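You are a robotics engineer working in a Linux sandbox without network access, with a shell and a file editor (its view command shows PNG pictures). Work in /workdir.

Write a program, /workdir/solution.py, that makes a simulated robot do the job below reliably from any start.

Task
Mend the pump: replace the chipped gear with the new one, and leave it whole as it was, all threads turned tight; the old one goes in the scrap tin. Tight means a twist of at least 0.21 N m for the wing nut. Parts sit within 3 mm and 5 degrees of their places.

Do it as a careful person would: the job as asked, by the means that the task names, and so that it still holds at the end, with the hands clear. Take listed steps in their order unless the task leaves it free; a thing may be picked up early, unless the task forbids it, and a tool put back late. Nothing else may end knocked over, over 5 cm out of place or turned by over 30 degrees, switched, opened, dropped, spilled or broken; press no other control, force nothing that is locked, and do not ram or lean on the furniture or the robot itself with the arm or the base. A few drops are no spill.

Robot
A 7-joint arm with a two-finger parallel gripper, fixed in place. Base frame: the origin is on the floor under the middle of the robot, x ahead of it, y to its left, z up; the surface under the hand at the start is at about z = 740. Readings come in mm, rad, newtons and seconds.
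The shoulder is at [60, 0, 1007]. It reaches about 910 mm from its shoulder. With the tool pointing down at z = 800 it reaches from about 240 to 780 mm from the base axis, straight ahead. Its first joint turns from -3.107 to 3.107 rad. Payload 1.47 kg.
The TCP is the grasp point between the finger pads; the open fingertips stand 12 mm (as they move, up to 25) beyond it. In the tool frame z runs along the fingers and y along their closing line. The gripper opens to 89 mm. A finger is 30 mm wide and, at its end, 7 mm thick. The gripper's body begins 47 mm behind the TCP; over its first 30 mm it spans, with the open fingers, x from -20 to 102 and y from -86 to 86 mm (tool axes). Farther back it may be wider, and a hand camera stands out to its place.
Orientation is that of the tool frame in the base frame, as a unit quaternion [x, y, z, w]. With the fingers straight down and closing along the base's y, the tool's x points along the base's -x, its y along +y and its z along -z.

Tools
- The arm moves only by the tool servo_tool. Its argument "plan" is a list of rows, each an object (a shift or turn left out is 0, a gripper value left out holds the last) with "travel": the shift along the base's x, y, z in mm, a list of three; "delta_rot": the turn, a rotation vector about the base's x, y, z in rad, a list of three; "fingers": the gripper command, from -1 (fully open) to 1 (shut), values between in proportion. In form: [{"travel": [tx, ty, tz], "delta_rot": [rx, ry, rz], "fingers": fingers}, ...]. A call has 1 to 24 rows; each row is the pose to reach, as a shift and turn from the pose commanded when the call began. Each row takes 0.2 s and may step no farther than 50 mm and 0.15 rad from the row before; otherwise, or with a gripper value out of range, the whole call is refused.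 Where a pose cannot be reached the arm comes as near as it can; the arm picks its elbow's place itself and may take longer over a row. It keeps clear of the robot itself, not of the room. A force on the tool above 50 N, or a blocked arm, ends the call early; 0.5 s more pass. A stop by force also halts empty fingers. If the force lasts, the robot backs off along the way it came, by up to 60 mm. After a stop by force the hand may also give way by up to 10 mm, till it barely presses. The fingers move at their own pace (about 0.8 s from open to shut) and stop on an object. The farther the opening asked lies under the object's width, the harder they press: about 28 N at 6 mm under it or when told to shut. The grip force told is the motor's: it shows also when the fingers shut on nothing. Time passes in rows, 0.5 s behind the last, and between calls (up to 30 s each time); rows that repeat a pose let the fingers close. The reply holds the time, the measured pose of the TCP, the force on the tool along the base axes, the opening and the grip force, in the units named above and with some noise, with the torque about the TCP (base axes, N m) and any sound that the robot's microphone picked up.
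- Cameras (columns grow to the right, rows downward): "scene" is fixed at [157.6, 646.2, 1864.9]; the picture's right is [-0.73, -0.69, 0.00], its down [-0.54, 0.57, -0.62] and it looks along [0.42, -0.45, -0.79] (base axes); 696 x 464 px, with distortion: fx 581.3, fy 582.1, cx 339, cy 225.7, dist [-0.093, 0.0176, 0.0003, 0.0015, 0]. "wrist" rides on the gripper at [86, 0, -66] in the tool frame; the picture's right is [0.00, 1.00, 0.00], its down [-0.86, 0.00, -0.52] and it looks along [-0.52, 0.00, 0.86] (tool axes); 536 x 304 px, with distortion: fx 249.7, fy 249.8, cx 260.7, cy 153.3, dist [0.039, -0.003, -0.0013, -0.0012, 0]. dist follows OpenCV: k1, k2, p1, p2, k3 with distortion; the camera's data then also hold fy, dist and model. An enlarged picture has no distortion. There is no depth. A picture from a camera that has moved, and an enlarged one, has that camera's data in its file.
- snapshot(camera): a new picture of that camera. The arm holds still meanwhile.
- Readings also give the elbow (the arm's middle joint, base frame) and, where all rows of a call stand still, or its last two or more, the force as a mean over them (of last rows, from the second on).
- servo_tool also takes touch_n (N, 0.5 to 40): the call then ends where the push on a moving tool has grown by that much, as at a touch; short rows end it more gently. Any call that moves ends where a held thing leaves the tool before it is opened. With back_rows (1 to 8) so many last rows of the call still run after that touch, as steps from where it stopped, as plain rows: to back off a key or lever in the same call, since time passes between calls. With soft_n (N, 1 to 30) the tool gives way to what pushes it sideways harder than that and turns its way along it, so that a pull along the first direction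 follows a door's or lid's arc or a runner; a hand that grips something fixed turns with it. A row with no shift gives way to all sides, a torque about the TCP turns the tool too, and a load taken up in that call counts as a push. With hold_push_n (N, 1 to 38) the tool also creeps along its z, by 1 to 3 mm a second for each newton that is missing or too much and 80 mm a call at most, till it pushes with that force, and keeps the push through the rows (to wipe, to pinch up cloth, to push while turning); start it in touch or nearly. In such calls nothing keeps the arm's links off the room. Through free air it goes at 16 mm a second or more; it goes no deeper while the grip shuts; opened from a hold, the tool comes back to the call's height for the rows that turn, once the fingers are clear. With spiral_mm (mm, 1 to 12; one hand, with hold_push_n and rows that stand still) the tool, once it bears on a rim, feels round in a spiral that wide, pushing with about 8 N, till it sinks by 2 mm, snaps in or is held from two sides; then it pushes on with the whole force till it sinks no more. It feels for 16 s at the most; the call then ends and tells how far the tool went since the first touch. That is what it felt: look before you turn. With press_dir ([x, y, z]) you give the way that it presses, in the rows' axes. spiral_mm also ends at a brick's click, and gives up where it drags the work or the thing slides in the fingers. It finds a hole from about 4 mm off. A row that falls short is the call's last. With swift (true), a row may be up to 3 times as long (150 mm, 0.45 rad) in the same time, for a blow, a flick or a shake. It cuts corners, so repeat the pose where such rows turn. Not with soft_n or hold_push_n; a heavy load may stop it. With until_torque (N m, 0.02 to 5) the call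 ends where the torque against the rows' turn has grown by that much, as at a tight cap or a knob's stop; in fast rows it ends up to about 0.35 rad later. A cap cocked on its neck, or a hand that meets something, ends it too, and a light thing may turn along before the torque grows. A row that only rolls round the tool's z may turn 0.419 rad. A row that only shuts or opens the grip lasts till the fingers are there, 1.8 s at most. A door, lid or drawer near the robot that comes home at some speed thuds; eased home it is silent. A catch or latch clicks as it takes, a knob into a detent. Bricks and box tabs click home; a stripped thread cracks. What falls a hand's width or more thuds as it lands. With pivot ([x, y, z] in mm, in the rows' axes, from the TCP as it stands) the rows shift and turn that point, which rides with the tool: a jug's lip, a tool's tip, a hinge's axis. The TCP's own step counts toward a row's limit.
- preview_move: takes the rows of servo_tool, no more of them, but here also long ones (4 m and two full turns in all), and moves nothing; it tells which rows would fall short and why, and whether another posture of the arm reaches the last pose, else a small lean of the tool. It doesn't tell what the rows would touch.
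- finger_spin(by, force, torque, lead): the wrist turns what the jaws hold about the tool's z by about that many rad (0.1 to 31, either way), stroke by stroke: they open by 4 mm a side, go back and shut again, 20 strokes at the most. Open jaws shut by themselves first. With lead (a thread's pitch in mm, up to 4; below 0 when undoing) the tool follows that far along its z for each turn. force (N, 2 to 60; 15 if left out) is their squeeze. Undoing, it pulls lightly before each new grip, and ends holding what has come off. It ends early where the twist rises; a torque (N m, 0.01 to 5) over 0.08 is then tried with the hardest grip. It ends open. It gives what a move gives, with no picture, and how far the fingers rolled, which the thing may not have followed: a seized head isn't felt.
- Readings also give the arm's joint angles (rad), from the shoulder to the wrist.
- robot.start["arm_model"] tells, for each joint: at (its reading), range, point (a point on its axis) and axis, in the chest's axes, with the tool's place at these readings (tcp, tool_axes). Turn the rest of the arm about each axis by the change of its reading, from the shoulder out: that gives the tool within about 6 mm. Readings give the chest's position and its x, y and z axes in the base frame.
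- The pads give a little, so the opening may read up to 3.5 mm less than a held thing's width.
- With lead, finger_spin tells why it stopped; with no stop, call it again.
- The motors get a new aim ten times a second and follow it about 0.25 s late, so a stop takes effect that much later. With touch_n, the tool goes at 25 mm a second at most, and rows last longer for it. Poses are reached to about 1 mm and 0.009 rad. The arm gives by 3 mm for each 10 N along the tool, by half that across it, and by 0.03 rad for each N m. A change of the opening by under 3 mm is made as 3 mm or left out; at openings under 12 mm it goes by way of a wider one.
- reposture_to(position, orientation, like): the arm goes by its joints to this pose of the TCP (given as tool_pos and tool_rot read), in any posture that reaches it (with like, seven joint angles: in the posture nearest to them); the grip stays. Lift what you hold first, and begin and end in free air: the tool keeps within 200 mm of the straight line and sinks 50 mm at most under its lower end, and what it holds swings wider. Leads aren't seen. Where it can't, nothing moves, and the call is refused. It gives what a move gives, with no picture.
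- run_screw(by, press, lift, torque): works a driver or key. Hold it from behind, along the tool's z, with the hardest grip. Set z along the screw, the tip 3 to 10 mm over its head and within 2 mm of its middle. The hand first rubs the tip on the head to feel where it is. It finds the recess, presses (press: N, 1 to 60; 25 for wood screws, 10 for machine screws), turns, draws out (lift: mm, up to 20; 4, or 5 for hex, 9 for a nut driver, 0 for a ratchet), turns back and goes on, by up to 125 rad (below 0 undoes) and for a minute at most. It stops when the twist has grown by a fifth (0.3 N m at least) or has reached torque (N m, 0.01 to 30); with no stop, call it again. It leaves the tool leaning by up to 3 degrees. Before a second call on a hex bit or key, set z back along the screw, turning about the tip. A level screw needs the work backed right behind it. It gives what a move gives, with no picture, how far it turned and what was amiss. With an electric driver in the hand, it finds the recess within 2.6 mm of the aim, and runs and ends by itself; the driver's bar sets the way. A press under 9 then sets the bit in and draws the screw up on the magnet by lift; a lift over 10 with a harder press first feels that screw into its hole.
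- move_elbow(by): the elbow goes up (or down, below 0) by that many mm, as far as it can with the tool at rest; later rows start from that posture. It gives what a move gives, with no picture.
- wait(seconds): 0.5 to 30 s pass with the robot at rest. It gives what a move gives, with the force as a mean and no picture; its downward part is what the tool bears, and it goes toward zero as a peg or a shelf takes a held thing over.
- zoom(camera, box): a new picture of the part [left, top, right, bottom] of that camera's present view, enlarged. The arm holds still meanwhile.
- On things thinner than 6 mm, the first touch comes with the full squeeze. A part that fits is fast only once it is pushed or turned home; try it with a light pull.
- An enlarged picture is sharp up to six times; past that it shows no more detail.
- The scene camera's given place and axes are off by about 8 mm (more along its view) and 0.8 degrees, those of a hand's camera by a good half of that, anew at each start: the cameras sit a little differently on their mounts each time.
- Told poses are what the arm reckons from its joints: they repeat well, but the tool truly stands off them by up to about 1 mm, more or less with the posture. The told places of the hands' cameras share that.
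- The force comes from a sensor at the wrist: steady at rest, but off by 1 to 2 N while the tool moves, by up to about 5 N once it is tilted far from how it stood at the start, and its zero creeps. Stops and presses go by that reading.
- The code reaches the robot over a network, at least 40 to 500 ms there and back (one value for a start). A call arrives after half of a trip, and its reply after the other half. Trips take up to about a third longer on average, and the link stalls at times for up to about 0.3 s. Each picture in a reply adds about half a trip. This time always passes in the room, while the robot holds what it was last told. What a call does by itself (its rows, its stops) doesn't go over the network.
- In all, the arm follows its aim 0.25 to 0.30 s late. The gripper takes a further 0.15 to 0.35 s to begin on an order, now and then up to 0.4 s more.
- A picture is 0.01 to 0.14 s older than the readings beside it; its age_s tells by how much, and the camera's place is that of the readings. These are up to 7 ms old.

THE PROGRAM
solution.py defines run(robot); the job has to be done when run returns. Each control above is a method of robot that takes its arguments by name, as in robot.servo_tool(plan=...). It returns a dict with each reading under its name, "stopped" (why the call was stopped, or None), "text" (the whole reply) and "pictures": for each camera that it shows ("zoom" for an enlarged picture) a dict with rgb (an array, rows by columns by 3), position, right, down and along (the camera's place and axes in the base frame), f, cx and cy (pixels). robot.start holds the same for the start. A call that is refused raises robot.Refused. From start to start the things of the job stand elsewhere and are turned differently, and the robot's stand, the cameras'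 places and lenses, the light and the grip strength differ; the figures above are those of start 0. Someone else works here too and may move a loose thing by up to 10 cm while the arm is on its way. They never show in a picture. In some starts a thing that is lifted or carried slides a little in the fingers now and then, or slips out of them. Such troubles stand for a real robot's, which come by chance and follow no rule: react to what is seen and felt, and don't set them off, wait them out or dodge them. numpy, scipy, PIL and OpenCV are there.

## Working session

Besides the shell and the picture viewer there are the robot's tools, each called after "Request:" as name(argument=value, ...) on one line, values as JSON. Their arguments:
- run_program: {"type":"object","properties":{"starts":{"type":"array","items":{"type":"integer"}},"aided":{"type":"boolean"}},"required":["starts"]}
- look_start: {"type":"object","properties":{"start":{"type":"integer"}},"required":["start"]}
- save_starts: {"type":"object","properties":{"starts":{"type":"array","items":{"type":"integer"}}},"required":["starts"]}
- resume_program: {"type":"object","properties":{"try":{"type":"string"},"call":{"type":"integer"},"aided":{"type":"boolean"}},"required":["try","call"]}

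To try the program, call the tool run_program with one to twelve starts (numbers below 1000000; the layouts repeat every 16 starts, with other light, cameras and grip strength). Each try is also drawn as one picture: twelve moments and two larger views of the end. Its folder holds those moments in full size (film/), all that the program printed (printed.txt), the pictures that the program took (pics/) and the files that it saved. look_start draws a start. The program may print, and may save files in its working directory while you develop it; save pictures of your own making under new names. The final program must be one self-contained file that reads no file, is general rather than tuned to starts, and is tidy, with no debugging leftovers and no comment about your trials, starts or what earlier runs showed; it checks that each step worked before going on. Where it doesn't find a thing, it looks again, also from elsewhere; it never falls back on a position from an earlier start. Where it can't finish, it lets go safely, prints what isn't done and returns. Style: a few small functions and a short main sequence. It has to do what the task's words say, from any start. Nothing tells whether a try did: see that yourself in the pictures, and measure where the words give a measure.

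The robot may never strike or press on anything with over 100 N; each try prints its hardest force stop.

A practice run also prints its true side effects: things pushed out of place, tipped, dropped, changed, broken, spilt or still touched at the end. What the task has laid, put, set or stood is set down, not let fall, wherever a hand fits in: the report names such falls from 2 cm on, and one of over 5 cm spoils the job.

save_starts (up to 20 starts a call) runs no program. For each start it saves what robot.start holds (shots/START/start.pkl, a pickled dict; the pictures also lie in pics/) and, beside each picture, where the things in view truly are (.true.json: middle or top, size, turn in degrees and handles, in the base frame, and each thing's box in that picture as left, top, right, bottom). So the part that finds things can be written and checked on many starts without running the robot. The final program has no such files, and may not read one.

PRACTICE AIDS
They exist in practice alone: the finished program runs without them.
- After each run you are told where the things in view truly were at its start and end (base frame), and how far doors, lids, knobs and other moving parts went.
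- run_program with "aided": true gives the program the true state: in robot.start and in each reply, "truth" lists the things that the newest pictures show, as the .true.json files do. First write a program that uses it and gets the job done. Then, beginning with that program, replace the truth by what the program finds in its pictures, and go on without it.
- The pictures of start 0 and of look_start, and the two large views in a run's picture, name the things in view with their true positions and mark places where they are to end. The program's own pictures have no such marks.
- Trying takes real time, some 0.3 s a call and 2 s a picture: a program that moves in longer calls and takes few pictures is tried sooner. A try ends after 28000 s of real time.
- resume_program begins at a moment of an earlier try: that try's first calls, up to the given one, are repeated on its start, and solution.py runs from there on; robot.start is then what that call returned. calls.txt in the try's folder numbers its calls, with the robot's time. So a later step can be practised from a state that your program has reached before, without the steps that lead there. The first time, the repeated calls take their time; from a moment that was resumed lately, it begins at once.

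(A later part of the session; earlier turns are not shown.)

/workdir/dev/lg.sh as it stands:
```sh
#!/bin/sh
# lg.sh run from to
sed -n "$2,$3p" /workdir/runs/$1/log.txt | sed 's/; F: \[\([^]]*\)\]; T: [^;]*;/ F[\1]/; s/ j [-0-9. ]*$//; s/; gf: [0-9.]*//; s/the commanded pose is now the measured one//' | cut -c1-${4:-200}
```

```bash
cd /workdir; dev/lg.sh 020_start72 465 600 210
```

```text
#361   772.0; p: [634.8, 280.5, 907.4] F[-0.3, -0.4, -0.7] gap: 88.8 yaw 1 lean 0
#362 zoom d074
    REFINE1f 0.47 pump at [634.5 280.3 783.9] yaw 89.8 tilt 0.0 | err [-0.5  0.3 -0.1] yaw -90.0 tilt 0
    PUMP pump at [634.5 280.3 783.9] yaw 89.8 tilt 0.0 | err [-0.5  0.3 -0.1] yaw -90.0 tilt 0 [-0.3  3.5 -2. ] gear 18.1
#363   777.5; p: [634.6, 245.4, 945.3] F[0.0, 0.0, -0.7] gap: 88.8 yaw 177 lean 0
#364   780.6; p: [634.6, 228.5, 963.5] F[-0.1, -0.1, -0.5] gap: 88.8 yaw -270 lean 0
#365 zoom d075
    REFINE1f 0.63 wing nut at [634.1 228.1 812.9] yaw -127.6 tilt 0.0 | err [ 0.1  0.1 -0.1] yaw 52.0 tilt 0
===== put_on wing nut
#366   783.1; p: [430.4, 130.3, 1050.0] F[0.0, -0.3, -0.5] gap: 88.8 yaw -270 lean 0
#367 reposture_to  785.3; p: [430.3, 130.1, 1049.9] F[0.2, -0.3, -0.6] gap: 88.8 yaw -270 lean 0
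#368   790.6; p: [567.9, 232.0, 953.7] F[-0.1, -0.1, -0.5] gap: 88.8 yaw -448 lean 0
#369   793.7; p: [634.9, 280.1, 906.5] F[-0.2, -0.3, -0.5] gap: 88.8 yaw -0 lean 0
#370 zoom d076
    REFINE1f 0.50 pump at [634.9 280.1 783.9] yaw 89.8 tilt 0.0 | err [-0.1  0.1 -0.1] yaw -90.0 tilt 0
    PUMP pump at [634.9 280.1 783.9] yaw 89.8 tilt 0.0 | err [-0.1  0.1 -0.1] yaw -90.0 tilt 0 [-0.3  3.5 -2. ] gear 18.1
#371   797.2; p: [549.9, 125.7, 912.3] F[0.1, -0.6, -1.0] gap: 88.8 yaw -90 lean 0
#372 zoom d077
    REFINE1f 0.67 wing nut at [550.3 125.5 762.5] yaw 90.1 tilt 0.0 | err [1.3 0.5 1.5] yaw -90.0 tilt 0
#373   800.3; p: [550.6, 125.5, 859.2] F[0.1, -0.5, -0.6] gap: 19.2 yaw -90 lean 0
#374   801.1; p: [551.0, 125.9, 824.4] F[-0.3, -0.6, -1.0] gap: 19.2 yaw -90 lean 0
#375 zoom d078
    REFINE2f 0.59 wing nut at [550.5 125.8 762.5] yaw 90.1 tilt 0.0 | err [1.5 0.8 1.5] yaw -90.0 tilt 0
#376   802.3; p: [550.3, 126.0, 813.6] F[0.0, -0.3, -0.8] gap: 19.2 yaw -90 lean 0
#377  {'touch_n': 5} 804.3; p: [550.5, 125.8, 789.7] F[-0.2, -0.4, -0.6] gap: 19.2 yaw -90 lean 0
#378   805.6; p: [550.4, 125.8, 789.7] F[0.0, -0.2, -0.7] gap: 3.2 yaw -90 lean 0
#379  {'touch_n': 12} 806.6; p: [550.3, 125.7, 797.9] F[-0.1, -0.3, -0.6] gap: 3.2 yaw -90 lean 0
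#380   807.5; p: [550.0, 126.4, 822.7] F[-0.5, -0.1, -0.6] gap: 3.2 yaw -90 lean 0
#381 zoom d079
    INHAND [ 0.1  0.6 36.8] pitch 0.0 wing nut at [550.7 126.5 794.9] yaw 90.3 tilt 0.3 | err [0.7 1.5 0.9] yaw -90.0 tilt 1
#382   810.2; p: [633.9, 331.8, 903.4] F[-0.1, -0.4, -1.4] gap: 3.2 yaw -91 lean 0
#383 zoom d080
    INHAND [ 0.8  0.5 35.5] pitch 0.0 wing nut at [634.4 332.6 876.9] yaw 89.3 tilt 0.0 | err [0.4 1.6 1.9] yaw -91.0 tilt 1
#384   811.3; p: [634.6, 331.4, 897.7] F[-0.1, -0.6, -0.6] gap: 3.2 yaw -90 lean 0
#385  {'touch_n': 4} 814.9; p: [635.1, 332.2, 847.9] F[0.0, 0.2, 0.2] gap: 3.2; stopped in row 15: touch; online yaw -90 lean 0
#386  {'touch_n': 4} 816.0; p: [635.1, 332.2, 847.9] F[0.0, 0.0, 0.3] gap: 3.2; stopped in row 3: touch; online yaw -90 lean 0
#387  {'hold_push_n': 8, 'spiral_mm': 3} 822.6; p: [634.7, 332.1, 847.8] F[0.6, 0.6, 0.1] gap: 3.2; the tool went since the first touch: [-0.3, -0.1, -0.1]; stopped in row 2: it sank and bears again, or is held
#388  {'touch_n': 4} 823.8; p: [634.7, 332.1, 847.8] F[0.3, 0.2, 0.2] gap: 3.2; stopped in row 3: touch; online yaw -90 lean 1
#389  {'hold_push_n': 4} 827.6; p: [635.0, 332.3, 847.7] F[-1.4, -0.6, 4.0] gap: 3.2 yaw -90 lean 1
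#390  {'touch_n': 4} 828.8; p: [635.0, 332.2, 847.7] F[-0.4, -0.1, 0.1] gap: 3.2; stopped in row 3: touch; online yaw -90 lean 1
#391  {'hold_push_n': 8, 'spiral_mm': 3} 834.6; p: [634.0, 331.8, 847.9] F[0.9, 0.8, 0.4] gap: 3.2; the tool went since the first touch: [-1.2, -0.9, 0.2]; stopped in row 2: it sank and bears again, or is held 
#392  {'touch_n': 4} 835.8; p: [634.0, 331.8, 847.8] F[-0.1, 0.1, 0.4] gap: 3.2; stopped in row 3: touch; online yaw -90 lean 3
#393  {'hold_push_n': 4} 839.7; p: [634.4, 332.3, 847.6] F[-0.2, 0.3, 2.8] gap: 3.2 yaw -90 lean 3
#394  {'touch_n': 4} 840.8; p: [634.5, 332.2, 847.6] F[0.0, -0.4, 0.0] gap: 3.2; stopped in row 3: touch; online yaw -90 lean 3
#395   842.3; p: [633.6, 331.4, 868.0] F[-0.2, -0.5, -0.4] gap: 3.2 yaw -90 lean 2
!! Setback: the wing nut doesn't go in.
    SPOT [480. 435. 748.] 0.0s
#396   845.2; p: [479.9, 434.6, 828.8] F[0.3, 0.1, -0.1] gap: 3.2 yaw -150 lean 0
#397   846.1; p: [478.9, 434.3, 801.6] F[-0.4, -0.1, -0.3] gap: 3.2 yaw -150 lean 0
#398  {'touch_n': 3} 848.8; p: [479.1, 434.4, 777.8] F[0.1, -0.6, 0.2] gap: 3.2; stopped in row 10: touch; online yaw -150 lean 0
#399   850.6; p: [478.3, 433.7, 813.3] F[-0.2, -0.7, -0.9] gap: 18.8 yaw -150 lean 0
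#400   855.8; p: [634.2, 279.3, 906.8] F[0.6, -0.4, -0.6] gap: 88.4 yaw -52 lean 1
#401 zoom d081
    REFINE1f 0.49 pump at [634.7 280.4 783.9] yaw 89.8 tilt 0.0 | err [-0.3  0.4 -0.1] yaw -90.0 tilt 0
    PUMP pump at [634.7 280.4 783.9] yaw 89.8 tilt 0.0 | err [-0.3  0.4 -0.1] yaw -90.0 tilt 0 [-0.3  3.5 -2. ] gear 18.1
#402   859.3; p: [479.5, 433.5, 901.7] F[-0.3, -0.5, -0.4] gap: 88.4 yaw -142 lean 0
#403 zoom d082
    REFINE1f 0.67 wing nut at [478.8 433.8 751.3] yaw 30.3 tilt 0.0 | err [0.8 0.8 2.3] yaw -150.0 tilt 0
#404   862.2; p: [478.5, 432.6, 847.3] F[-0.3, -0.1, -0.6] gap: 18.8 yaw -150 lean 0
#405   863.2; p: [478.3, 432.4, 812.6] F[0.1, -0.7, -0.4] gap: 18.8 yaw -150 lean 0
#406 zoom d083
    REFINE2f 0.58 wing nut at [479.2 434.4 751.3] yaw 29.9 tilt 0.0 | err [1.2 1.4 2.3] yaw -150.0 tilt 0
#407   864.5; p: [478.9, 433.7, 803.0] F[0.2, -0.2, -0.1] gap: 18.8 yaw -150 lean 1
#408  {'touch_n': 5} 866.3; p: [478.5, 434.0, 778.7] F[0.2, -0.2, -0.3] gap: 18.8 yaw -150 lean 1
#409   867.6; p: [478.5, 433.9, 778.8] F[0.2, -0.2, -0.4] gap: 3.2 yaw -150 lean 1
#410  {'touch_n': 12} 868.6; p: [478.6, 433.9, 786.8] F[-0.1, -0.6, -0.6] gap: 3.2 yaw -150 lean 1
#411   869.7; p: [478.2, 433.7, 811.4] F[-0.1, -0.4, -0.8] gap: 3.2 yaw -150 lean 1
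#412 zoom d084
    INHAND [ 0.7  0.6 37.5] pitch 0.0 wing nut at [478.8 433.4 782.9] yaw 30.1 tilt 0.7 | err [1.8 0.4 0.9] yaw -150.0 tilt 0
#413   872.5; p: [633.4, 331.5, 904.0] F[0.3, -0.2, -0.6] gap: 3.2 yaw -163 lean 0
#414 zoom d085
    INHAND [ 0.7  0.4 37.5] pitch 0.0 wing nut at [634.  331.3 875.5] yaw 17.5 tilt 0.5 | err [1.  0.3 1.5] yaw -163.0 tilt 0
#415   873.6; p: [633.4, 331.9, 899.3] F[0.3, -0.3, -0.5] gap: 3.2 yaw -162 lean 0
#416  {'touch_n': 4} 877.2; p: [634.7, 332.5, 848.6] F[5.6, 2.5, -6.7] gap: 3.2; stopped in row 15: touch; online yaw -163 lean 0
#417  {'until_torque': 0.15} 878.6; p: [633.4, 331.6, 853.7] F[0.7, -0.1, -0.1] gap: 3.2 yaw -233 lean 1
#418   879.7; p: [633.5, 331.8, 856.5] F[0.0, -0.2, -0.9] gap: 3.2 yaw -233 lean 1
#419   880.5; p: [633.7, 331.6, 853.4] F[0.6, -0.4, -0.1] gap: 3.2 yaw -233 lean 1
#420   885.1; p: [634.8, 331.9, 851.7] F[0.8, 0.1, -0.4] gap: 3.2 yaw -54 lean 0
#421  {'until_torque': 0.15} 887.4; p: [634.2, 332.5, 851.0] F[-1.5, 1.5, -0.5] gap: 3.2 yaw 127 lean 1
#422   888.5; p: [634.2, 332.5, 851.0] F[0.1, 3.1, -4.4] gap: 3.2 yaw -234 lean 1
#423   889.3; p: [634.2, 332.5, 851.0] F[-2.0, 1.6, -0.6] gap: 3.2 yaw -234 lean 1
#424   893.6; p: [635.0, 331.3, 851.9] F[2.1, 0.8, -0.5] gap: 2.4 yaw -413 lean 1
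#425  {'until_torque': 0.15} 895.9; p: [633.6, 333.0, 851.1] F[-2.4, 1.5, -0.8] gap: 2.0 yaw -233 lean 1
#426   900.2; p: [635.0, 331.9, 851.1] F[-0.2, -0.6, -0.7] gap: 2.4 yaw -413 lean 1
#427  {'until_torque': 0.15} 902.6; p: [634.3, 332.6, 850.7] F[-1.3, 1.3, -0.6] gap: 2.4 yaw -233 lean 1
#428   907.1; p: [634.8, 331.6, 850.3] F[0.3, 0.1, -0.7] gap: 2.8 yaw -54 lean 1
#429  {'until_torque': 0.15} 909.4; p: [634.1, 332.7, 850.1] F[-1.3, 2.0, -0.9] gap: 2.8 yaw -233 lean 1
#430   913.7; p: [634.5, 332.2, 850.3] F[-0.4, -0.1, -0.7] gap: 2.8 yaw -413 lean 1
#431  {'until_torque': 0.15} 916.0; p: [634.2, 332.4, 849.8] F[-1.1, 1.7, -1.1] gap: 2.8 yaw 126 lean 1
#432   920.5; p: [634.6, 332.1, 849.7] F[0.3, -0.3, -0.7] gap: 2.4 yaw -413 lean 0
#433  {'until_torque': 0.15} 922.7; p: [634.3, 332.3, 849.1] F[-1.3, 1.2, -0.9] gap: 2.4 yaw 126 lean 1
#434   927.3; p: [635.0, 331.3, 849.2] F[-0.2, -0.4, -0.6] gap: 2.4 yaw -413 lean 1
#435  {'until_torque': 0.15} 929.6; p: [633.9, 332.7, 848.6] F[-1.9, 2.3, -0.7] gap: 2.4 yaw 126 lean 1
#436   934.3; p: [634.7, 331.9, 848.6] F[0.6, 0.4, -1.0] gap: 3.2 yaw -413 lean 1
#437  {'until_torque': 0.15} 936.5; p: [634.4, 332.4, 847.9] F[-1.7, 2.3, -0.8] gap: 3.2 yaw -233 lean 1
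#438   941.4; p: [634.8, 331.7, 849.2] F[-0.5, -0.5, 1.0] gap: 0.0; stopped in row 13: the held thing left the tool;  yaw -413 lean 0
!! Setback: the arm stopped: stopped in row 13: the held thing left the tool; .
#439   944.1; p: [634.5, 331.9, 888.4] F[-0.1, -0.2, -1.2] gap: 16.0 yaw -53 lean 1
#440   949.4; p: [634.7, 296.2, 902.0] F[-0.3, -0.1, -1.0] gap: 16.0 yaw -229 lean 0
#441   954.1; p: [634.5, 280.8, 906.6] F[-0.4, -0.3, -1.1] gap: 88.8 yaw -309 lean 0
#442 zoom d086
    REFINE1f 0.52 pump at [634.2 280.1 783.9] yaw 90.2 tilt 0.0 | err [ 0.2  0.1 -0.1] yaw -90.0 tilt 0
    PUMP pump at [634.2 280.1 783.9] yaw 90.2 tilt 0.0 | err [ 0.2  0.1 -0.1] yaw -90.0 tilt 0 [-0.3  3.5 -2. ] gear 18.1
#443   959.6; p: [635.2, 315.8, 947.0] F[-0.4, -0.4, -1.0] gap: 88.8 yaw -486 lean 0
#444   962.7; p: [635.3, 332.3, 965.7] F[-0.3, -0.3, -1.4] gap: 88.8 yaw -38 lean 0
#445 zoom d087
    REFINE1f 0.60 wing nut at [634.2 332.2 816.1] yaw -46.2 tilt 0.0 | err [0.2 0.2 1.1] yaw 134.0 tilt 0
#446   965.8; p: [633.8, 332.3, 912.5] F[-0.4, -0.3, -1.2] gap: 19.2 yaw -47 lean 0
#447   967.5; p: [634.6, 332.8, 878.7] F[-0.2, 0.1, -1.1] gap: 19.2 yaw -47 lean 0
#448 zoom d088
    REFINE2f 0.55 wing nut at [634.5 332.5 816.1] yaw -46.6 tilt 0.0 | err [0.5 0.5 1.1] yaw 134.0 tilt 0
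#449   969.5; p: [634.0, 332.4, 867.4] F[0.0, -0.1, -1.3] gap: 19.2 yaw -47 lean 0
#450  {'touch_n': 5} 971.4; p: [634.1, 332.6, 843.3] F[-0.5, 0.0, -1.4] gap: 19.2 yaw -47 lean 0
#451   972.7; p: [634.0, 332.4, 843.3] F[-1.2, -0.4, -1.3] gap: 3.2 yaw -47 lean 0
#452   977.1; p: [634.1, 332.3, 843.1] F[0.4, 0.8, -1.2] gap: 3.2 yaw 133 lean 0
#453   979.4; p: [634.7, 331.9, 843.5] F[1.8, -1.7, -1.5] gap: 3.2 yaw -50 lean 0
#454   983.6; p: [634.4, 332.1, 843.7] F[-0.2, -0.3, -0.9] gap: 3.2 yaw 130 lean 0
#455   985.9; p: [634.3, 332.1, 844.5] F[-0.4, -0.4, -1.0] gap: 3.2 yaw -50 lean 0
#456   987.0; p: [634.3, 332.1, 844.5] F[0.9, 0.6, -5.3] gap: 3.2 yaw -50 lean 0
#457   987.8; p: [634.3, 332.1, 844.5] F[-1.1, -0.6, -1.1] gap: 3.2 yaw -50 lean 0
#458   992.4; p: [634.1, 332.6, 844.3] F[-1.0, -0.2, -1.3] gap: 3.2 yaw 130 lean 0
#459   994.7; p: [634.6, 331.9, 844.8] F[1.7, -1.2, -1.3] gap: 3.2 yaw -410 lean 0
#460   995.7; p: [634.6, 331.9, 844.9] F[3.6, 0.2, -5.5] gap: 3.2 yaw -50 lean 0
#461   996.6; p: [634.6, 331.9, 844.9] F[1.6, -1.4, -1.0] gap: 3.2 yaw -50 lean 0
#462   1001.1; p: [633.9, 332.6, 844.7] F[-1.2, -0.5, -0.3] gap: 3.2 yaw 130 lean 0
#463   1003.3; p: [634.5, 331.8, 845.3] F[1.5, -1.3, -1.4] gap: 3.2 yaw -50 lean 0
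#464   1004.4; p: [634.5, 331.8, 845.3] F[3.5, -0.6, -5.4] gap: 3.2 yaw -50 lean 0
#465   1005.2; p: [634.5, 331.8, 845.3] F[1.4, -1.9, -1.4] gap: 3.2 yaw -50 lean 0
#466   1009.7; p: [634.1, 332.5, 845.6] F[-0.4, 0.1, -0.9] gap: 3.2 yaw -230 lean 0
#467   1011.9; p: [634.5, 332.0, 846.2] F[0.8, -1.7, 0.7] gap: 3.2 yaw -50 lean 0
#468   1013.0; p: [634.5, 331.9, 846.2] F[3.7, -0.4, -3.6] gap: 3.2 yaw -50 lean 0
#469   1013.9; p: [634.5, 332.0, 846.2] F[2.1, -1.4, -0.7] gap: 3.2 yaw -50 lean 0
#470   1018.3; p: [634.2, 332.5, 846.2] F[-0.4, -0.3, -1.3] gap: 3.2 yaw 130 lean 0
#471   1020.7; p: [634.4, 332.2, 846.6] F[-0.7, 0.0, 0.9] gap: 3.2 yaw -410 lean 0
#472   1021.7; p: [634.4, 332.2, 846.6] F[1.0, 1.1, -5.0] gap: 3.2 yaw -50 lean 0
#473   1022.6; p: [634.4, 332.2, 846.6] F[-1.4, -0.7, -0.8] gap: 3.2 yaw -50 lean 0
```

```bash
cd /workdir; wc -l src/*.py; cat src/geom.py src/parts.py
```

```text
  234 src/finding.py
  170 src/geom.py
  134 src/hand.py
  137 src/job.py
   94 src/parts.py
  289 src/skills.py
  219 src/vision.py
 1277 total
from collections import namedtuple
from copy import copy
from itertools import permutations, product

import cv2
import numpy as np
from scipy.spatial import ConvexHull, KDTree
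from scipy.spatial.transform import Rotation

PI = np.pi
UP = np.array([0.0, 0.0, 1.0])
FLIP = np.diag([-1.0, 1.0, -1.0, 1.0])      # the tool with its fingers down and its camera towards the robot
inverse = np.linalg.inv


# ---------------------------------------------------------------- poses (4 x 4 matrices, mm and rad)

def pose(at=(0, 0, 0), yaw=0.0, turn=(0, 0, 0)):
    """Turned by yaw about z, then by the rotation vector turn, then shifted to at."""
    matrix = np.eye(4)
    matrix[:3, :3] = cv2.Rodrigues(np.array(turn, float))[0] @ cv2.Rodrigues(UP * yaw)[0]
    matrix[:3, 3] = at
    return matrix


def carry(matrix, points):
    return np.asarray(points, float) @ matrix[:3, :3].T + matrix[:3, 3]


def nudged(matrix, change):
    """The pose shifted by change[:3] and turned about its own origin by change[3:]."""
    result = pose(matrix[:3, 3] + change[:3], turn=change[3:])
    result[:3, :3] = result[:3, :3] @ matrix[:3, :3]
    return result


def yaw_of(matrix):
    return np.arctan2(matrix[1, 0] - matrix[0, 1], matrix[0, 0] + matrix[1, 1])


def tilt_of(matrix):
    return np.arccos(np.clip(matrix[2, 2], -1, 1))


def wrap(angle, period=2 * PI):
    return (angle + period / 2) % period - period / 2


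def unit(vector):
    return vector / (np.linalg.norm(vector, axis=-1, keepdims=True) + 1e-12)


def apart(a, b):
    """Level distance between two points."""
    return np.hypot(a[0] - b[0], a[1] - b[1])


# ---------------------------------------------------------------- shapes

def circle(radius, x=0.0, sides=32):
    angles = np.arange(sides) * 2 * PI / sides
    return np.c_[x + radius * np.cos(angles), radius * np.sin(angles)]


def mirrored(quarter):
    """A whole outline from its part in the first quadrant."""
    half = np.vstack([quarter, np.array(quarter)[::-1] * [-1, 1]])
    return np.vstack([half, -half])


def level(outline, z):
    return np.c_[outline, np.full(len(outline), float(z))]


def prism(outline, low, high):
    return np.vstack([level(outline, low), level(outline, high)])


def lathe(*profile, x=0.0):
    """A convex turned solid from its (radius, height) pairs."""
    return np.vstack([level(circle(radius, x), z) for radius, z in profile])


def rim(radius, z, x=0.0, facing=1):
    """The edge of a bore in a face that looks up (1) or down (-1)."""
    return level(circle(radius, x), z), facing


def faces_of(corners):
    """The planes of a convex solid, and its edges: both ends and the normals of both faces."""
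    hull = ConvexHull(corners)
    normals = hull.equations[:, :3]
    edges = [(*corners[np.delete(hull.simplices[face], k)], normals[face], normals[other])
             for face, neighbours in enumerate(hull.neighbors) for k, other in enumerate(neighbours)
             if other > face and normals[face] @ normals[other] < 0.9999]
    return np.unique(hull.equations.round(5), axis=0), edges


def sampled(edges, spacing):
    """Evenly spread along the edges: the point, the tangent and the normals of both faces."""
    return np.array([(a + (b - a) * (i + 0.5) / count, unit(b - a), left, right) for a, b, left, right in edges
                     for count in [max(1, round(np.linalg.norm(b - a) / spacing))] for i in range(count)])


def flush(samples, planes):
    """Which edge samples vanish in a face of another solid."""
    depth = samples[:, 0] @ planes[:, :3].T + planes[:, 3]
    return (abs(depth.max(1)) < 0.01) & ((samples[:, 2:] * planes[depth.argmax(1), None, :3]).sum(2).max(1) > 0.9999)


class Shape:
    """Points along the edges of convex solids, and along rims drawn on their level faces."""

    def __init__(self, solids, rims=(), spacing=1.0):
        self.solids, self.rims = list(solids), list(rims)
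        self.planes, edges = zip(*map(faces_of, self.solids))
        groups = [sampled(own, spacing) for own in edges]
        for k, other in permutations(range(len(groups)), 2):
            groups[k] = groups[k][~flush(groups[k], self.planes[other])]
        groups += [sampled([(a, b, UP * facing, UP * facing) for a, b in zip(ring, np.roll(ring, 1, axis=0))], spacing)
                   for ring, facing in self.rims]
        self.points, self.tangents, self.left, self.right = np.vstack(groups).transpose(1, 0, 2)
        bend = (self.left * self.right).sum(1)
        self.sharp = (bend < 0.8) | (bend > 0.99995)
        self.corners = np.vstack(self.solids)
        self.centre = (self.corners.min(0) + self.corners.max(0)) / 2
        self.radius = np.linalg.norm(self.corners - self.centre, axis=1).max()

    def middle(self, where):
        return carry(where, self.centre)

    def lowest(self, where):
        return carry(where, self.corners)[:, 2].min()

    def highest(self, where):
        return carry(where, self.corners)[:, 2].max()

    def contains(self, point):
        return any((planes[:, :3] @ point + planes[:, 3] < 0).all() for planes in self.planes)

    def resting(self, tilt, spin, yaw):
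        """The pose in which it lies on the plane z = 0, with its middle over the origin."""
        turned = pose(yaw=yaw) @ pose(yaw=spin, turn=(tilt, 0, 0))
        return pose(np.r_[-self.middle(turned)[:2], -self.lowest(turned)]) @ turned

    def hides(self, points, eye):
        """Which of the points lie behind this shape as seen from the eye, all in its own frame."""
        hidden = np.zeros(len(points), bool)
        for planes in self.planes:
            start = points @ planes[:, :3].T + planes[:, 3] + 0.12
            rate = planes[:, :3] @ eye + planes[:, 3] + 0.12 - start
            meet = -start / np.where(rate == 0, 1e-9, rate)
            hidden |= np.where(rate < 0, meet, 0).max(1) < np.where(rate < 0, 1, meet).min(1)
        return hidden

    def outline(self, eye, most):
        """The edge points that show from the eye, with their tangents."""
        sight = unit(eye - self.points)
        left, right = (sight * self.left).sum(1), (sight * self.right).sum(1)
        drawn = np.flatnonzero(np.where(self.sharp, np.maximum(left, right) > 0, left * right < 0))
        drawn = drawn[np.linspace(0, len(drawn) - 1, min(most, len(drawn))).astype(int)]
        drawn = drawn[~self.hides(self.points[drawn], eye)]
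        return self.points[drawn], self.tangents[drawn]


def joined(*placed, spacing=1.0):
    """One shape from (shape, pose) pairs."""
    solids = [carry(where, solid) for shape, where in placed for solid in shape.solids]
    rims = [(carry(where, ring), facing) for shape, where in placed for ring, facing in shape.rims]
    return Shape(solids, rims, spacing)
from geom import *


# ---------------------------------------------------------------- the things of the job (origin at the foot)

def arc(radius, x, y, degrees):
    return np.c_[x + radius * np.cos(np.radians(degrees)), y + radius * np.sin(np.radians(degrees))]


def teeth(low):
    flank = np.array([(12.5, 1.8), (16.5, 2.3), (18.5, 1.8), (20.8, 0.5)])
    tooth = prism(np.vstack([flank, flank * [1, -1]]), low, 28)
    return [lathe((13, low), (13, 28))] + [carry(pose(yaw=k * PI / 5), tooth) for k in range(10)]


OVAL = mirrored(arc(29, 34, 0, [0, 30, 60, 90]))
WING = np.array([(x, y, z) for x, z in [(5, 9), (8.3, 17), (13, 18), (14.6, 13.2), (10.3, 5), (5.4, 3.5)]
                 for y in (-1.5, 1.5)])
CAP = Shape([lathe((10.5, 0), (10.9, 0.8), (10.9, 14.6), (9.2, 16))], [rim(9.15, 16), rim(5.3, 0, facing=-1)], 0.5)
PULLEY = Shape([lathe((11, 0), (11, 13)), lathe((28, 13), (28, 14), (20, 20)), lathe((20, 20), (28, 26), (28, 28))],
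               [rim(5.3, 28), rim(5.3, 0, facing=-1)])
NUT = Shape([lathe((6.6, 0), (6.6, 9.1)), WING, WING * [-1, 1, 1]], [rim(3.6, 9.1), rim(3.6, 0, facing=-1)], 0.5)
COVER = Shape([prism(OVAL, 0, 10), lathe((11, 10), (11, 20), x=18), lathe((10.8, 10), (10.8, 18), (10, 19), x=-18)],
              [rim(5.5, 20, 18), rim(4, 10, 52), rim(4, 10, -52)])
GEAR = Shape([*teeth(8), lathe((3.8, 0), (5, 1.2), (5, 42.8), (3.8, 44))])
DRIVE = Shape(teeth(26))
BODY = Shape([prism(mirrored([(79.7, 49.7)]), 0.5, 9.5), prism(OVAL, 10, 42), lathe((5, 42), (5, 98.5), (3.5, 100), x=18),
              lathe((3, 42), (3, 63), (2, 64), x=52), lathe((3, 42), (3, 63), (2, 64), x=-52)],
             [(level(mirrored(arc(21.7, 18, 0, range(6, 147, 10))), 42), 1)], 1.5)
TIN = Shape([prism(mirrored(arc(9.8, 52.5, 37.5, [0, 22, 45, 68, 90])), 0, 30)], spacing=2)
FINGER = Shape([prism(mirrored([(15, 3.5)]) + [0, 3.5], -45, 0), prism(mirrored([(15, 7)]) + [0, 7], -60, -13)], spacing=9)


def reach(gap):
    """How far the fingertips stand beyond the TCP at that opening."""
    return np.interp(gap, [0, 8, 14, 22, 30, 40, 56, 70, 89], [24.6, 25.1, 25.5, 25.5, 25.1, 24.3, 21.9, 19, 12.3])


# A way to lie: tilted by that many degrees, after one of the spins about its own axis. The fingers then take it at
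# the waist, that high over its foot, where it is that wide.
Rest = namedtuple("Rest", "tilt width waist spins", defaults=[0, 0, (0,)])
CAP_RESTS = [Rest(0, 21.6, 2.5), Rest(90, 21.6, 8), Rest(180, 21.6, 3.5)]
PULLEY_RESTS = [Rest(0, 56, 12), Rest(36, 56, 12), Rest(90, 56, 20.5), Rest(180, 56, 13.5)]
NUT_RESTS = [Rest(0, 3.2, 11.5), Rest(46, 14, 5.5, (67, -67)), Rest(90, 28.5, 13, (20, -20)), Rest(180, 13.5, 3.5)]
GEAR_RESTS = [Rest(0, 10, 30.5), Rest(27.5, 10, 30.5), Rest(90, 41, 18), Rest(135, 41, 18)]


class Thing:
    """period: the turn after which it looks the same (0 if round); side and height: from where it is best seen
    (the hand's yaw on the pump's, and its height over the thing); yellow: whether its colour tells it;
    near: where to search for it; felt: whether it stands upright at a height that is known by touch."""

    def __init__(self, name, shape, period, rests=(Rest(0),), side=PI, height=150, yellow=False):
        self.name, self.shape, self.period, self.rests = name, shape, period, rests
        self.side, self.height, self.yellow = side, height, yellow
        self.pose, self.near, self.felt = None, None, False
        self.lyings = [shape.resting(*np.radians([rest.tilt, spin]), yaw) for rest in rests for spin in rest.spins
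                       for yaw in np.arange(0, 2 * PI if rest.tilt % 180 else period + 0.01, PI / 20)]

    @property
    def middle(self):
        return self.shape.middle(self.pose)

    def alike(self, where, other):
        """Of the poses in which it looks as it does at where, the nearest to the other."""
        spin = yaw_of(inverse(where) @ other)
        return where @ pose(yaw=spin - (wrap(spin, self.period) if self.period else 0))


class Part(Thing):
    """seat: its place on the pump; slide: how far it must rise from there to be free."""

    def __init__(self, name, shape, period, rests, seat, slide, yellow=False):
        super().__init__(name, shape, period, rests, side=PI * (seat[0] >= 0), yellow=yellow)
        self.seat, self.slide, self.seated = pose(seat), slide, True

    @property
    def rest(self):
        return min(self.rests, key=lambda rest: abs(np.radians(rest.tilt) - tilt_of(self.pose)))

    @property
    def width(self):
        return self.rest.width

    @property
    def tumbled(self):
        return self.rest.tilt > 40

    def reversed(self, where):
        """The pose in which it would look much the same, end for end, or None if it can't rest so."""
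        waists = [rest.waist for rest in self.rests if rest.tilt == 90]
        if waists and any(abs(np.radians(180 - rest.tilt) - tilt_of(where)) < 0.2 for rest in self.rests):
            return where @ pose(UP * 2 * waists[0], turn=(PI, 0, 0))
        return None
```

```bash
cd /workdir; cat src/vision.py src/hand.py
```

```text
from parts import *


# ---------------------------------------------------------------- seeing

COMPASS = circle(1, sides=16)[:8]


def camera_pose(picture):
    axes = np.column_stack([picture[key] for key in ("right", "down", "along")])
    return pose(picture["position"], turn=Rotation.from_matrix(axes).as_rotvec())


def tones_of(rgb):
    """Brightness and two colour contrasts, on a log scale."""
    red, green, blue = cv2.split(np.log(rgb.astype(np.float32) + 20))
    return cv2.merge([(red + green + blue) / 3, red - blue, 0.8 * (red + blue - 2 * green)])


def fingers(tool, gap):
    return [(FINGER, tool @ pose((0, side * gap / 2, reach(gap)), PI / 2 - side * PI / 2)) for side in (1, -1)]


class View:
    """A picture without distortion, its colour gradients, and the shapes known to stand in the way."""

    def __init__(self, tones, camera, focus, middle, blockers=(), blur=1.0):
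        self.tones, self.camera, self.focus, self.middle = tones, camera, focus, np.array(middle)
        self.blockers, self.size = list(blockers), np.array(tones.shape[1::-1])
        smooth = cv2.GaussianBlur(tones, (0, 0), blur)
        dx, dy = (cv2.Sobel(smooth, cv2.CV_32F, k, 1 - k, scale=1 / 8) for k in (1, 0))
        tensor = cv2.merge([(dx * dx).sum(2), (dx * dy).sum(2), (dy * dy).sum(2)])
        self.tensor = np.nan_to_num(tensor)
        self.grain = 2.5 * np.sqrt(np.nanmedian(np.append(tensor[..., 0] + tensor[..., 2], 0))) + 0.004

    @property
    def eye(self):
        return self.camera[:3, 3]

    def project(self, points, camera=None):
        local = carry(inverse(self.camera if camera is None else camera), points)
        return local[..., :2] / np.maximum(local[..., 2:], 1) * self.focus + self.middle

    def scale(self, point):
        """Pixels per mm at that point."""
        return self.focus / max((point - self.eye) @ self.camera[:3, 2], 1)

    def behind(self, things):
        """The same picture, with those shapes in the way too."""
        view = copy(self)
        view.blockers = self.blockers + things
        return view

    def covered(self, things):
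        """The pixels that those shapes cover."""
        mask = np.zeros(self.size[::-1], np.uint8)
        for corners in [carry(where, solid) for shape, where in things for solid in shape.solids]:
            cv2.fillConvexPoly(mask, cv2.convexHull(self.project(corners).clip(-9999, 9999).astype(np.int32)), 1)
        return mask > 0

    def is_yellow(self, shape, where):
        shown = self.covered([(shape, where)]) & ~self.covered(self.blockers)
        return (self.tones[shown, 2] < -0.1).sum() > 0.4 * shown.sum()

    def overhead(self, centre, half, pitch):
        """The level square around centre as seen straight down from the same place, at pitch mm per pixel."""
        steps = np.arange(-half, half, pitch)
        plane = centre + np.stack(np.broadcast_arrays(-steps[None], steps[:, None], 0), -1)
        tones = cv2.GaussianBlur(self.tones, (0, 0), max(0.4 * pitch * self.scale(centre), 0.3))
        tones[self.covered(self.blockers)] = np.nan
        tones = cv2.remap(tones, self.project(plane).astype(np.float32), None, cv2.INTER_LINEAR,
                          borderValue=(np.nan,) * 3)
        offset = (self.eye - centre)[:2] * [-1, 1]
        flat = View(tones, pose(self.eye) @ FLIP, (self.eye[2] - centre[2]) / pitch, (half + offset) / pitch, blur=0.7)
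        flat.plane = plane
        return flat

    def edges(self, shape, where, most):
        """The shape's visible edge points (its own frame), their pixels and their normals in the picture."""
        points, tangents = shape.outline(carry(inverse(where), self.eye), most)
        placed = carry(where, points)
        pixels = self.project(placed)
        keep = ((pixels > 2) & (pixels < self.size - 3)).all(1)
        for other, other_pose in self.blockers:
            back = inverse(other_pose)
            keep &= ~other.hides(carry(back, placed), carry(back, self.eye))
        along = self.project(carry(where, points + 0.1 * tangents)) - pixels
        return points[keep], pixels[keep], unit(along[keep])[:, ::-1] * [1, -1]

    def strength(self, tensor, normals):
        """Gradient across the normals, and from 0 to 1 how much that looks like an edge."""
        nx, ny = normals[..., 0], normals[..., 1]
        across = np.maximum(tensor[..., 0] * nx * nx + 2 * tensor[..., 1] * nx * ny + tensor[..., 2] * ny * ny, 0)
        share = across / (tensor[..., 0] + tensor[..., 2] + 1e-9)
        return np.sqrt(across), share ** 3 * across / (across + self.grain ** 2)

    def match(self, pixels, normals, spread):
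        """For each edge point the offset along its normal to the likeliest edge, and that edge's quality."""
        steps = np.arange(-int(2.5 * spread + 2), int(2.5 * spread + 2) + 1)
        line = (pixels[:, None] + steps[:, None] * normals[:, None]).astype(np.float32)
        slope, quality = self.strength(cv2.remap(self.tensor, line, None, cv2.INTER_LINEAR), normals[:, None])
        before, here, after = slope[:, :-2], slope[:, 1:-1], slope[:, 2:]
        offsets = steps[1:-1] + 0.5 * (after - before) / np.maximum(2 * here - before - after, 1e-9)
        quality = np.where((here >= before) & (here > after), quality[:, 1:-1], 0)
        best = (quality * np.sqrt(here) * np.exp(-0.5 * (steps[1:-1] / spread) ** 2)).argmax(1)
        rows = np.arange(len(best))
        return np.clip(offsets[rows, best], steps[0], steps[-1]), quality[rows, best]

    def hits(self, shape, where):
        """For each visible edge point of the shape: from 0 to 1 how well it meets an edge, its pixel, its normal."""
        _, pixels, normals = self.edges(shape, where, 900)
        spread = max(0.8, 0.3 * self.scale(where[:3, 3]))
        offsets, quality = self.match(pixels, normals, spread) if len(pixels) else np.zeros((2, 0))
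        return quality * np.exp(-0.5 * (offsets / spread) ** 2), pixels, normals


def weakest(hits, normals, counts):
    """The share of edge points that found an edge, for the direction in which fewest did. hits[k] sums up
    counts[k] points with the normal normals[k]."""
    weights = (COMPASS[::2] @ normals.T) ** 2
    return (np.tensordot(weights / np.maximum(weights @ counts, 15)[:, None], hits, 1)).min(0)


def score(shape, where, view):
    """From 0 to 1: how much of the shape's outline the view shows at that pose."""
    hits, _, normals = view.hits(shape, where)
    return weakest(hits, normals, np.ones(len(hits)))


def telling(shape, where, other, view):
    """From 0 to 1: how well the view shows the edges that the shape has at that pose, and not at the other."""
    hits, pixels, _ = view.hits(shape, where)
    own = KDTree(view.edges(shape, other, 2000)[1]).query(pixels)[0] > view.scale(where[:3, 3])
    return (hits[own].sum() + 4) / (own.sum() + 16)


def fit(shape, where, views, freedom, start=3.0):
    """Pull the shape's edges onto the pictures' edges, which lie up to about twice start (mm) off. freedom
    holds the expected error of its pose: three shifts and three turns, in the base frame. With six more the
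    camera's own pose is refined as well. Returns the pose and the camera's correction."""
    freedom = np.r_[freedom, np.zeros(12 - len(freedom))]
    total, free = np.zeros(12), np.flatnonzero(freedom)

    def poses(change):
        return nudged(where, change[:6]), pose(change[6:9], turn=change[9:])

    for spread in np.geomspace(start, 0.3, 4 + int(start ** 0.5 * 2)):
        placed, correction = poses(total)
        pairs = []
        for view in views:
            view = copy(view)
            told, view.camera = view.camera, view.camera @ correction
            points, pixels, normals = view.edges(shape, placed, 900)
            if len(points):
                px = max(spread * view.scale(where[:3, 3]), 0.8)
                offsets, quality = view.match(pixels, normals, px)
                pairs.append((view, told, points, normals / px, ((pixels * normals).sum(1) + offsets) / px, quality))
        if not pairs:
            break

        def misfit(change):
            moved, shift = poses(change)
            return np.concatenate([(view.project(carry(moved, points), told @ shift) * normals).sum(1) - aims
                                   for view, told, points, normals, aims, _ in pairs])

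        quality, error = np.concatenate([pair[-1] for pair in pairs]), misfit(total)
        slopes = np.column_stack([(misfit(total + 1e-3 * freedom * np.eye(12)[k]) - error) * 1e3 for k in free])
        step = np.zeros(len(free))
        for _ in range(4):
            weighted = slopes.T * (0.3 * quality / (1 + 4 * (error + slopes @ step) ** 2))
            step = -np.linalg.solve(weighted @ slopes + np.eye(len(free)), weighted @ error + total[free] / freedom[free])
        total[free] += step * freedom[free]
    return poses(total)


def guesses(shape, lyings, view, centre, half, count=10):
    """Slide the shape, in each of its resting poses, over the level square around centre: the best places."""
    pitch, margin, tiles = shape.radius / 22, 50, int(np.ceil(half / 55))
    lift = UP * 0.6 * shape.corners[:, 2].max()
    flat = view.overhead(centre + lift, half + margin * pitch, pitch)
    layers = np.array([cv2.GaussianBlur(cv2.dilate(flat.strength(flat.tensor, normal)[1].astype(np.float32), None),
                                        (0, 0), 0.8) for normal in COMPASS])
    layers -= 0.7 * layers.mean(0)
    span, found = int(np.ceil(half / tiles / pitch)), []
    for x, y in product(half * ((2 * np.arange(tiles) + 1) / tiles - 1), repeat=2):
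        for lying in lyings:
            where = pose(centre + [x, y, 0]) @ lying
            _, pixels, normals = flat.edges(shape, where, 160)
            turns = np.round(np.arctan2(normals[:, 1], normals[:, 0]) * 8 / PI).astype(int) % 8
            corners = np.clip(np.round(pixels).astype(int) - span, 0, flat.size - 2 * span)
            votes = np.zeros((8, 2 * span, 2 * span), np.float32)
            for k, (u, v) in zip(turns, corners):
                votes[k] += layers[k, v:v + 2 * span, u:u + 2 * span]
            _, best, _, (u, v) = cv2.minMaxLoc(weakest(votes, COMPASS, np.bincount(turns, minlength=8)))
            found.append((best, pose(((span - u) * pitch, (v - span) * pitch, 0)) @ where))
    kept = []
    for _, where in sorted(found, key=lambda pair: -pair[0]):
        near = [other for other in kept if apart(shape.middle(where), shape.middle(other)) < shape.radius]
        if len(near) < 4 and all(np.abs(where - other)[:3, :3].max() > 0.25 for other in near) and len(kept) < count:
            kept.append(where)
    return kept


def standouts(view, centre, half, size):
    """Places around centre where edges of all directions crowd as on a thing of that radius, the likeliest first."""
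    flat = view.overhead(centre, half, 1.5)
    xx, xy, yy = cv2.split(cv2.GaussianBlur(np.minimum(flat.tensor, 0.02).clip(-0.02), (0, 0), size / 4))
    crowd = np.sqrt(np.maximum((xx + yy) / 2 - np.hypot((xx - yy) / 2, xy), 0))
    peaks = (crowd == cv2.dilate(crowd, np.ones((int(size),) * 2))) & (crowd > 0.005)
    places = flat.plane[peaks]
    return places[np.argsort(-crowd[peaks] / (1 + np.linalg.norm(places - centre, axis=1) / half))]


def unevenness(flat, half):
    """For each place of an overhead view: how far the tones vary within half (x, y) mm and stray from the usual."""
    window = np.ones((2 * half[::-1] * flat.scale(flat.plane[0, 0])).astype(int))
    spread = sum(cv2.dilate(cv2.medianBlur(np.nan_to_num(sign * flat.tones, nan=9), 5), window, borderValue=(9,) * 3)
                 for sign in (1, -1))
    return spread.max(2) + np.nan_to_num(abs(flat.tones[..., 1] - np.nanmedian(flat.tones[..., 1])))
from parts import *


# ---------------------------------------------------------------- moving

SHOULDER = np.array([60.0, 0.0, 1007.0])


def state(at, yaw, lean=(0, 0)):
    """A pose of the hand: the TCP, the wrist's yaw (not wrapped) and the lean about x and y."""
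    return np.r_[at[:3], yaw, lean[:2]].astype(float)


def tool_pose(of):
    return pose(of[:3], of[3], (*of[4:], 0)) @ FLIP


def state_of(tool, near_yaw):
    upright = tool @ FLIP
    lean = unit(np.cross(UP, upright[:3, 2])) * tilt_of(upright)
    return state(tool[:3, 3], near_yaw + wrap(yaw_of(upright) - near_yaw), lean)


def raised(of, by):
    return of + [0, 0, by, 0, 0, 0]


def rolled(of, by):
    return of + [0, 0, 0, by, 0, 0]


def backed(of, by):
    """Drawn back along the fingers."""
    return of - np.r_[by * tool_pose(of)[:3, 2], 0, 0, 0]


def bearing(point):
    return np.arctan2(point[1], point[0] - SHOULDER[0])


def wound(of):
    """The same pose with its yaw in the middle of the wrist's range."""
    return rolled(of, wrap(of[3] - bearing(of) + PI) + bearing(of) - PI - of[3])


def eased(of):
    """About the same pose, with its yaw well inside the wrist's range."""
    return state(of, np.clip(wound(of)[3], bearing(of) - 5.9, bearing(of) - 0.3), of[4:])


def overreach(of):
    """By how many mm the wrist would be too far from the shoulder."""
    axis, inward = tool_pose(of)[:3, 2], SHOULDER - backed(of, 247)[:3]
    return np.linalg.norm(inward - 76 * unit(inward - axis * (axis @ inward))) - 642


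def drawn_in(of):
    """Shifted towards the robot as far as it takes to reach it."""
    while overreach(of) > 0 and apart(of, SHOULDER) > 300:
        of = of - np.r_[5 * unit(of[:2] - SHOULDER[:2]), 0, 0, 0, 0]
    return of


class Hand:
    """Keeps the commanded pose and the newest readings, and cuts paths into rows."""

    def __init__(self, robot):
        self.robot, self.reading = robot, robot.start
        self.aim = state_of(self.tool, 0.0)

    @property
    def tool(self):
        return pose(self.reading["tool_pos"], turn=Rotation.from_quat(self.reading["tool_rot"]).as_rotvec())

    @property
    def now(self):
        return state_of(self.tool, self.aim[3])

    @property
    def gap(self):
        return self.reading["finger_gap"]

    def call(self, control, **arguments):
        reply = getattr(self.robot, control)(**arguments)
        if "tool_pos" in reply:
            self.reading = reply
        return reply

    def unfold(self, goal):
        """Go to the goal with the elbow up, from where the whole bench is in reach."""
        self.call("reposture_to", position=goal[:3].tolist(),
                  orientation=Rotation.from_matrix(tool_pose(goal)[:3, :3]).as_quat().tolist(),
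                  like=[bearing(goal), 0.1, 0, 1.3, 0, 1.2, bearing(goal) - goal[3] - PI])
        self.aim = goal

    def move(self, *path, step=40.0, roll=0.4, settle=0, **options):
        """Follow a path of hand states and finger openings (mm). Returns why it ended early, or None."""
        rows, last = [], self.aim
        for item in path:
            if np.isscalar(item):
                rows.append((last, item))
                continue
            change = item - last
            only_rolls = np.abs(np.delete(change, 3)).max() < 1e-6
            turn = (abs(change[3]) + np.hypot(*change[4:])) / (roll if only_rolls else min(roll, 0.14))
            count = int(np.ceil(max(np.linalg.norm(change[:3]) / step, turn, 1e-9)))
            rows += [(last + change * (k + 1) / count, None) for k in range(count)]
            last = item
        rows += [(last, None)] * settle
        while rows:
            count = next((k for k, (row, _) in enumerate(rows[:24]) if abs(row[3] - self.aim[3]) > 3.2), 24)
            trouble = self.send(rows[:count], options)
            if trouble:
                return trouble
            rows = rows[count:]
        return None

    def send(self, rows, options):
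        back, plan = tool_pose(self.aim)[:3, :3].T, []
        for row, gap in rows:
            plan.append({"travel": (row - self.aim)[:3].tolist(),
                         "delta_rot": Rotation.from_matrix(tool_pose(row)[:3, :3] @ back).as_rotvec().tolist()})
            if gap is not None:
                plan[-1]["fingers"] = float(np.clip(1 - 2 * gap / 89, -1, 1))
        reply = self.call("servo_tool", plan=plan, **options)
        trouble = reply["stopped"] or ("out of reach" if "out of reach" in reply["text"] else None)
        line = np.array([self.aim] + [row for row, _ in rows])
        self.aim = line[-1]
        if trouble or "hold_push_n" in options:
            self.aim = state_of(self.tool, (line[:, 3].min() + line[:, 3].max()) / 2)
        if "on the row's line" in reply["text"]:
            line = np.concatenate([np.linspace(a, b, 50) for a, b in zip(line, line[1:])])
            self.aim = line[np.linalg.norm((line - self.aim) * [1, 1, 1, 100, 100, 100], axis=1).argmin()]
        return trouble
```

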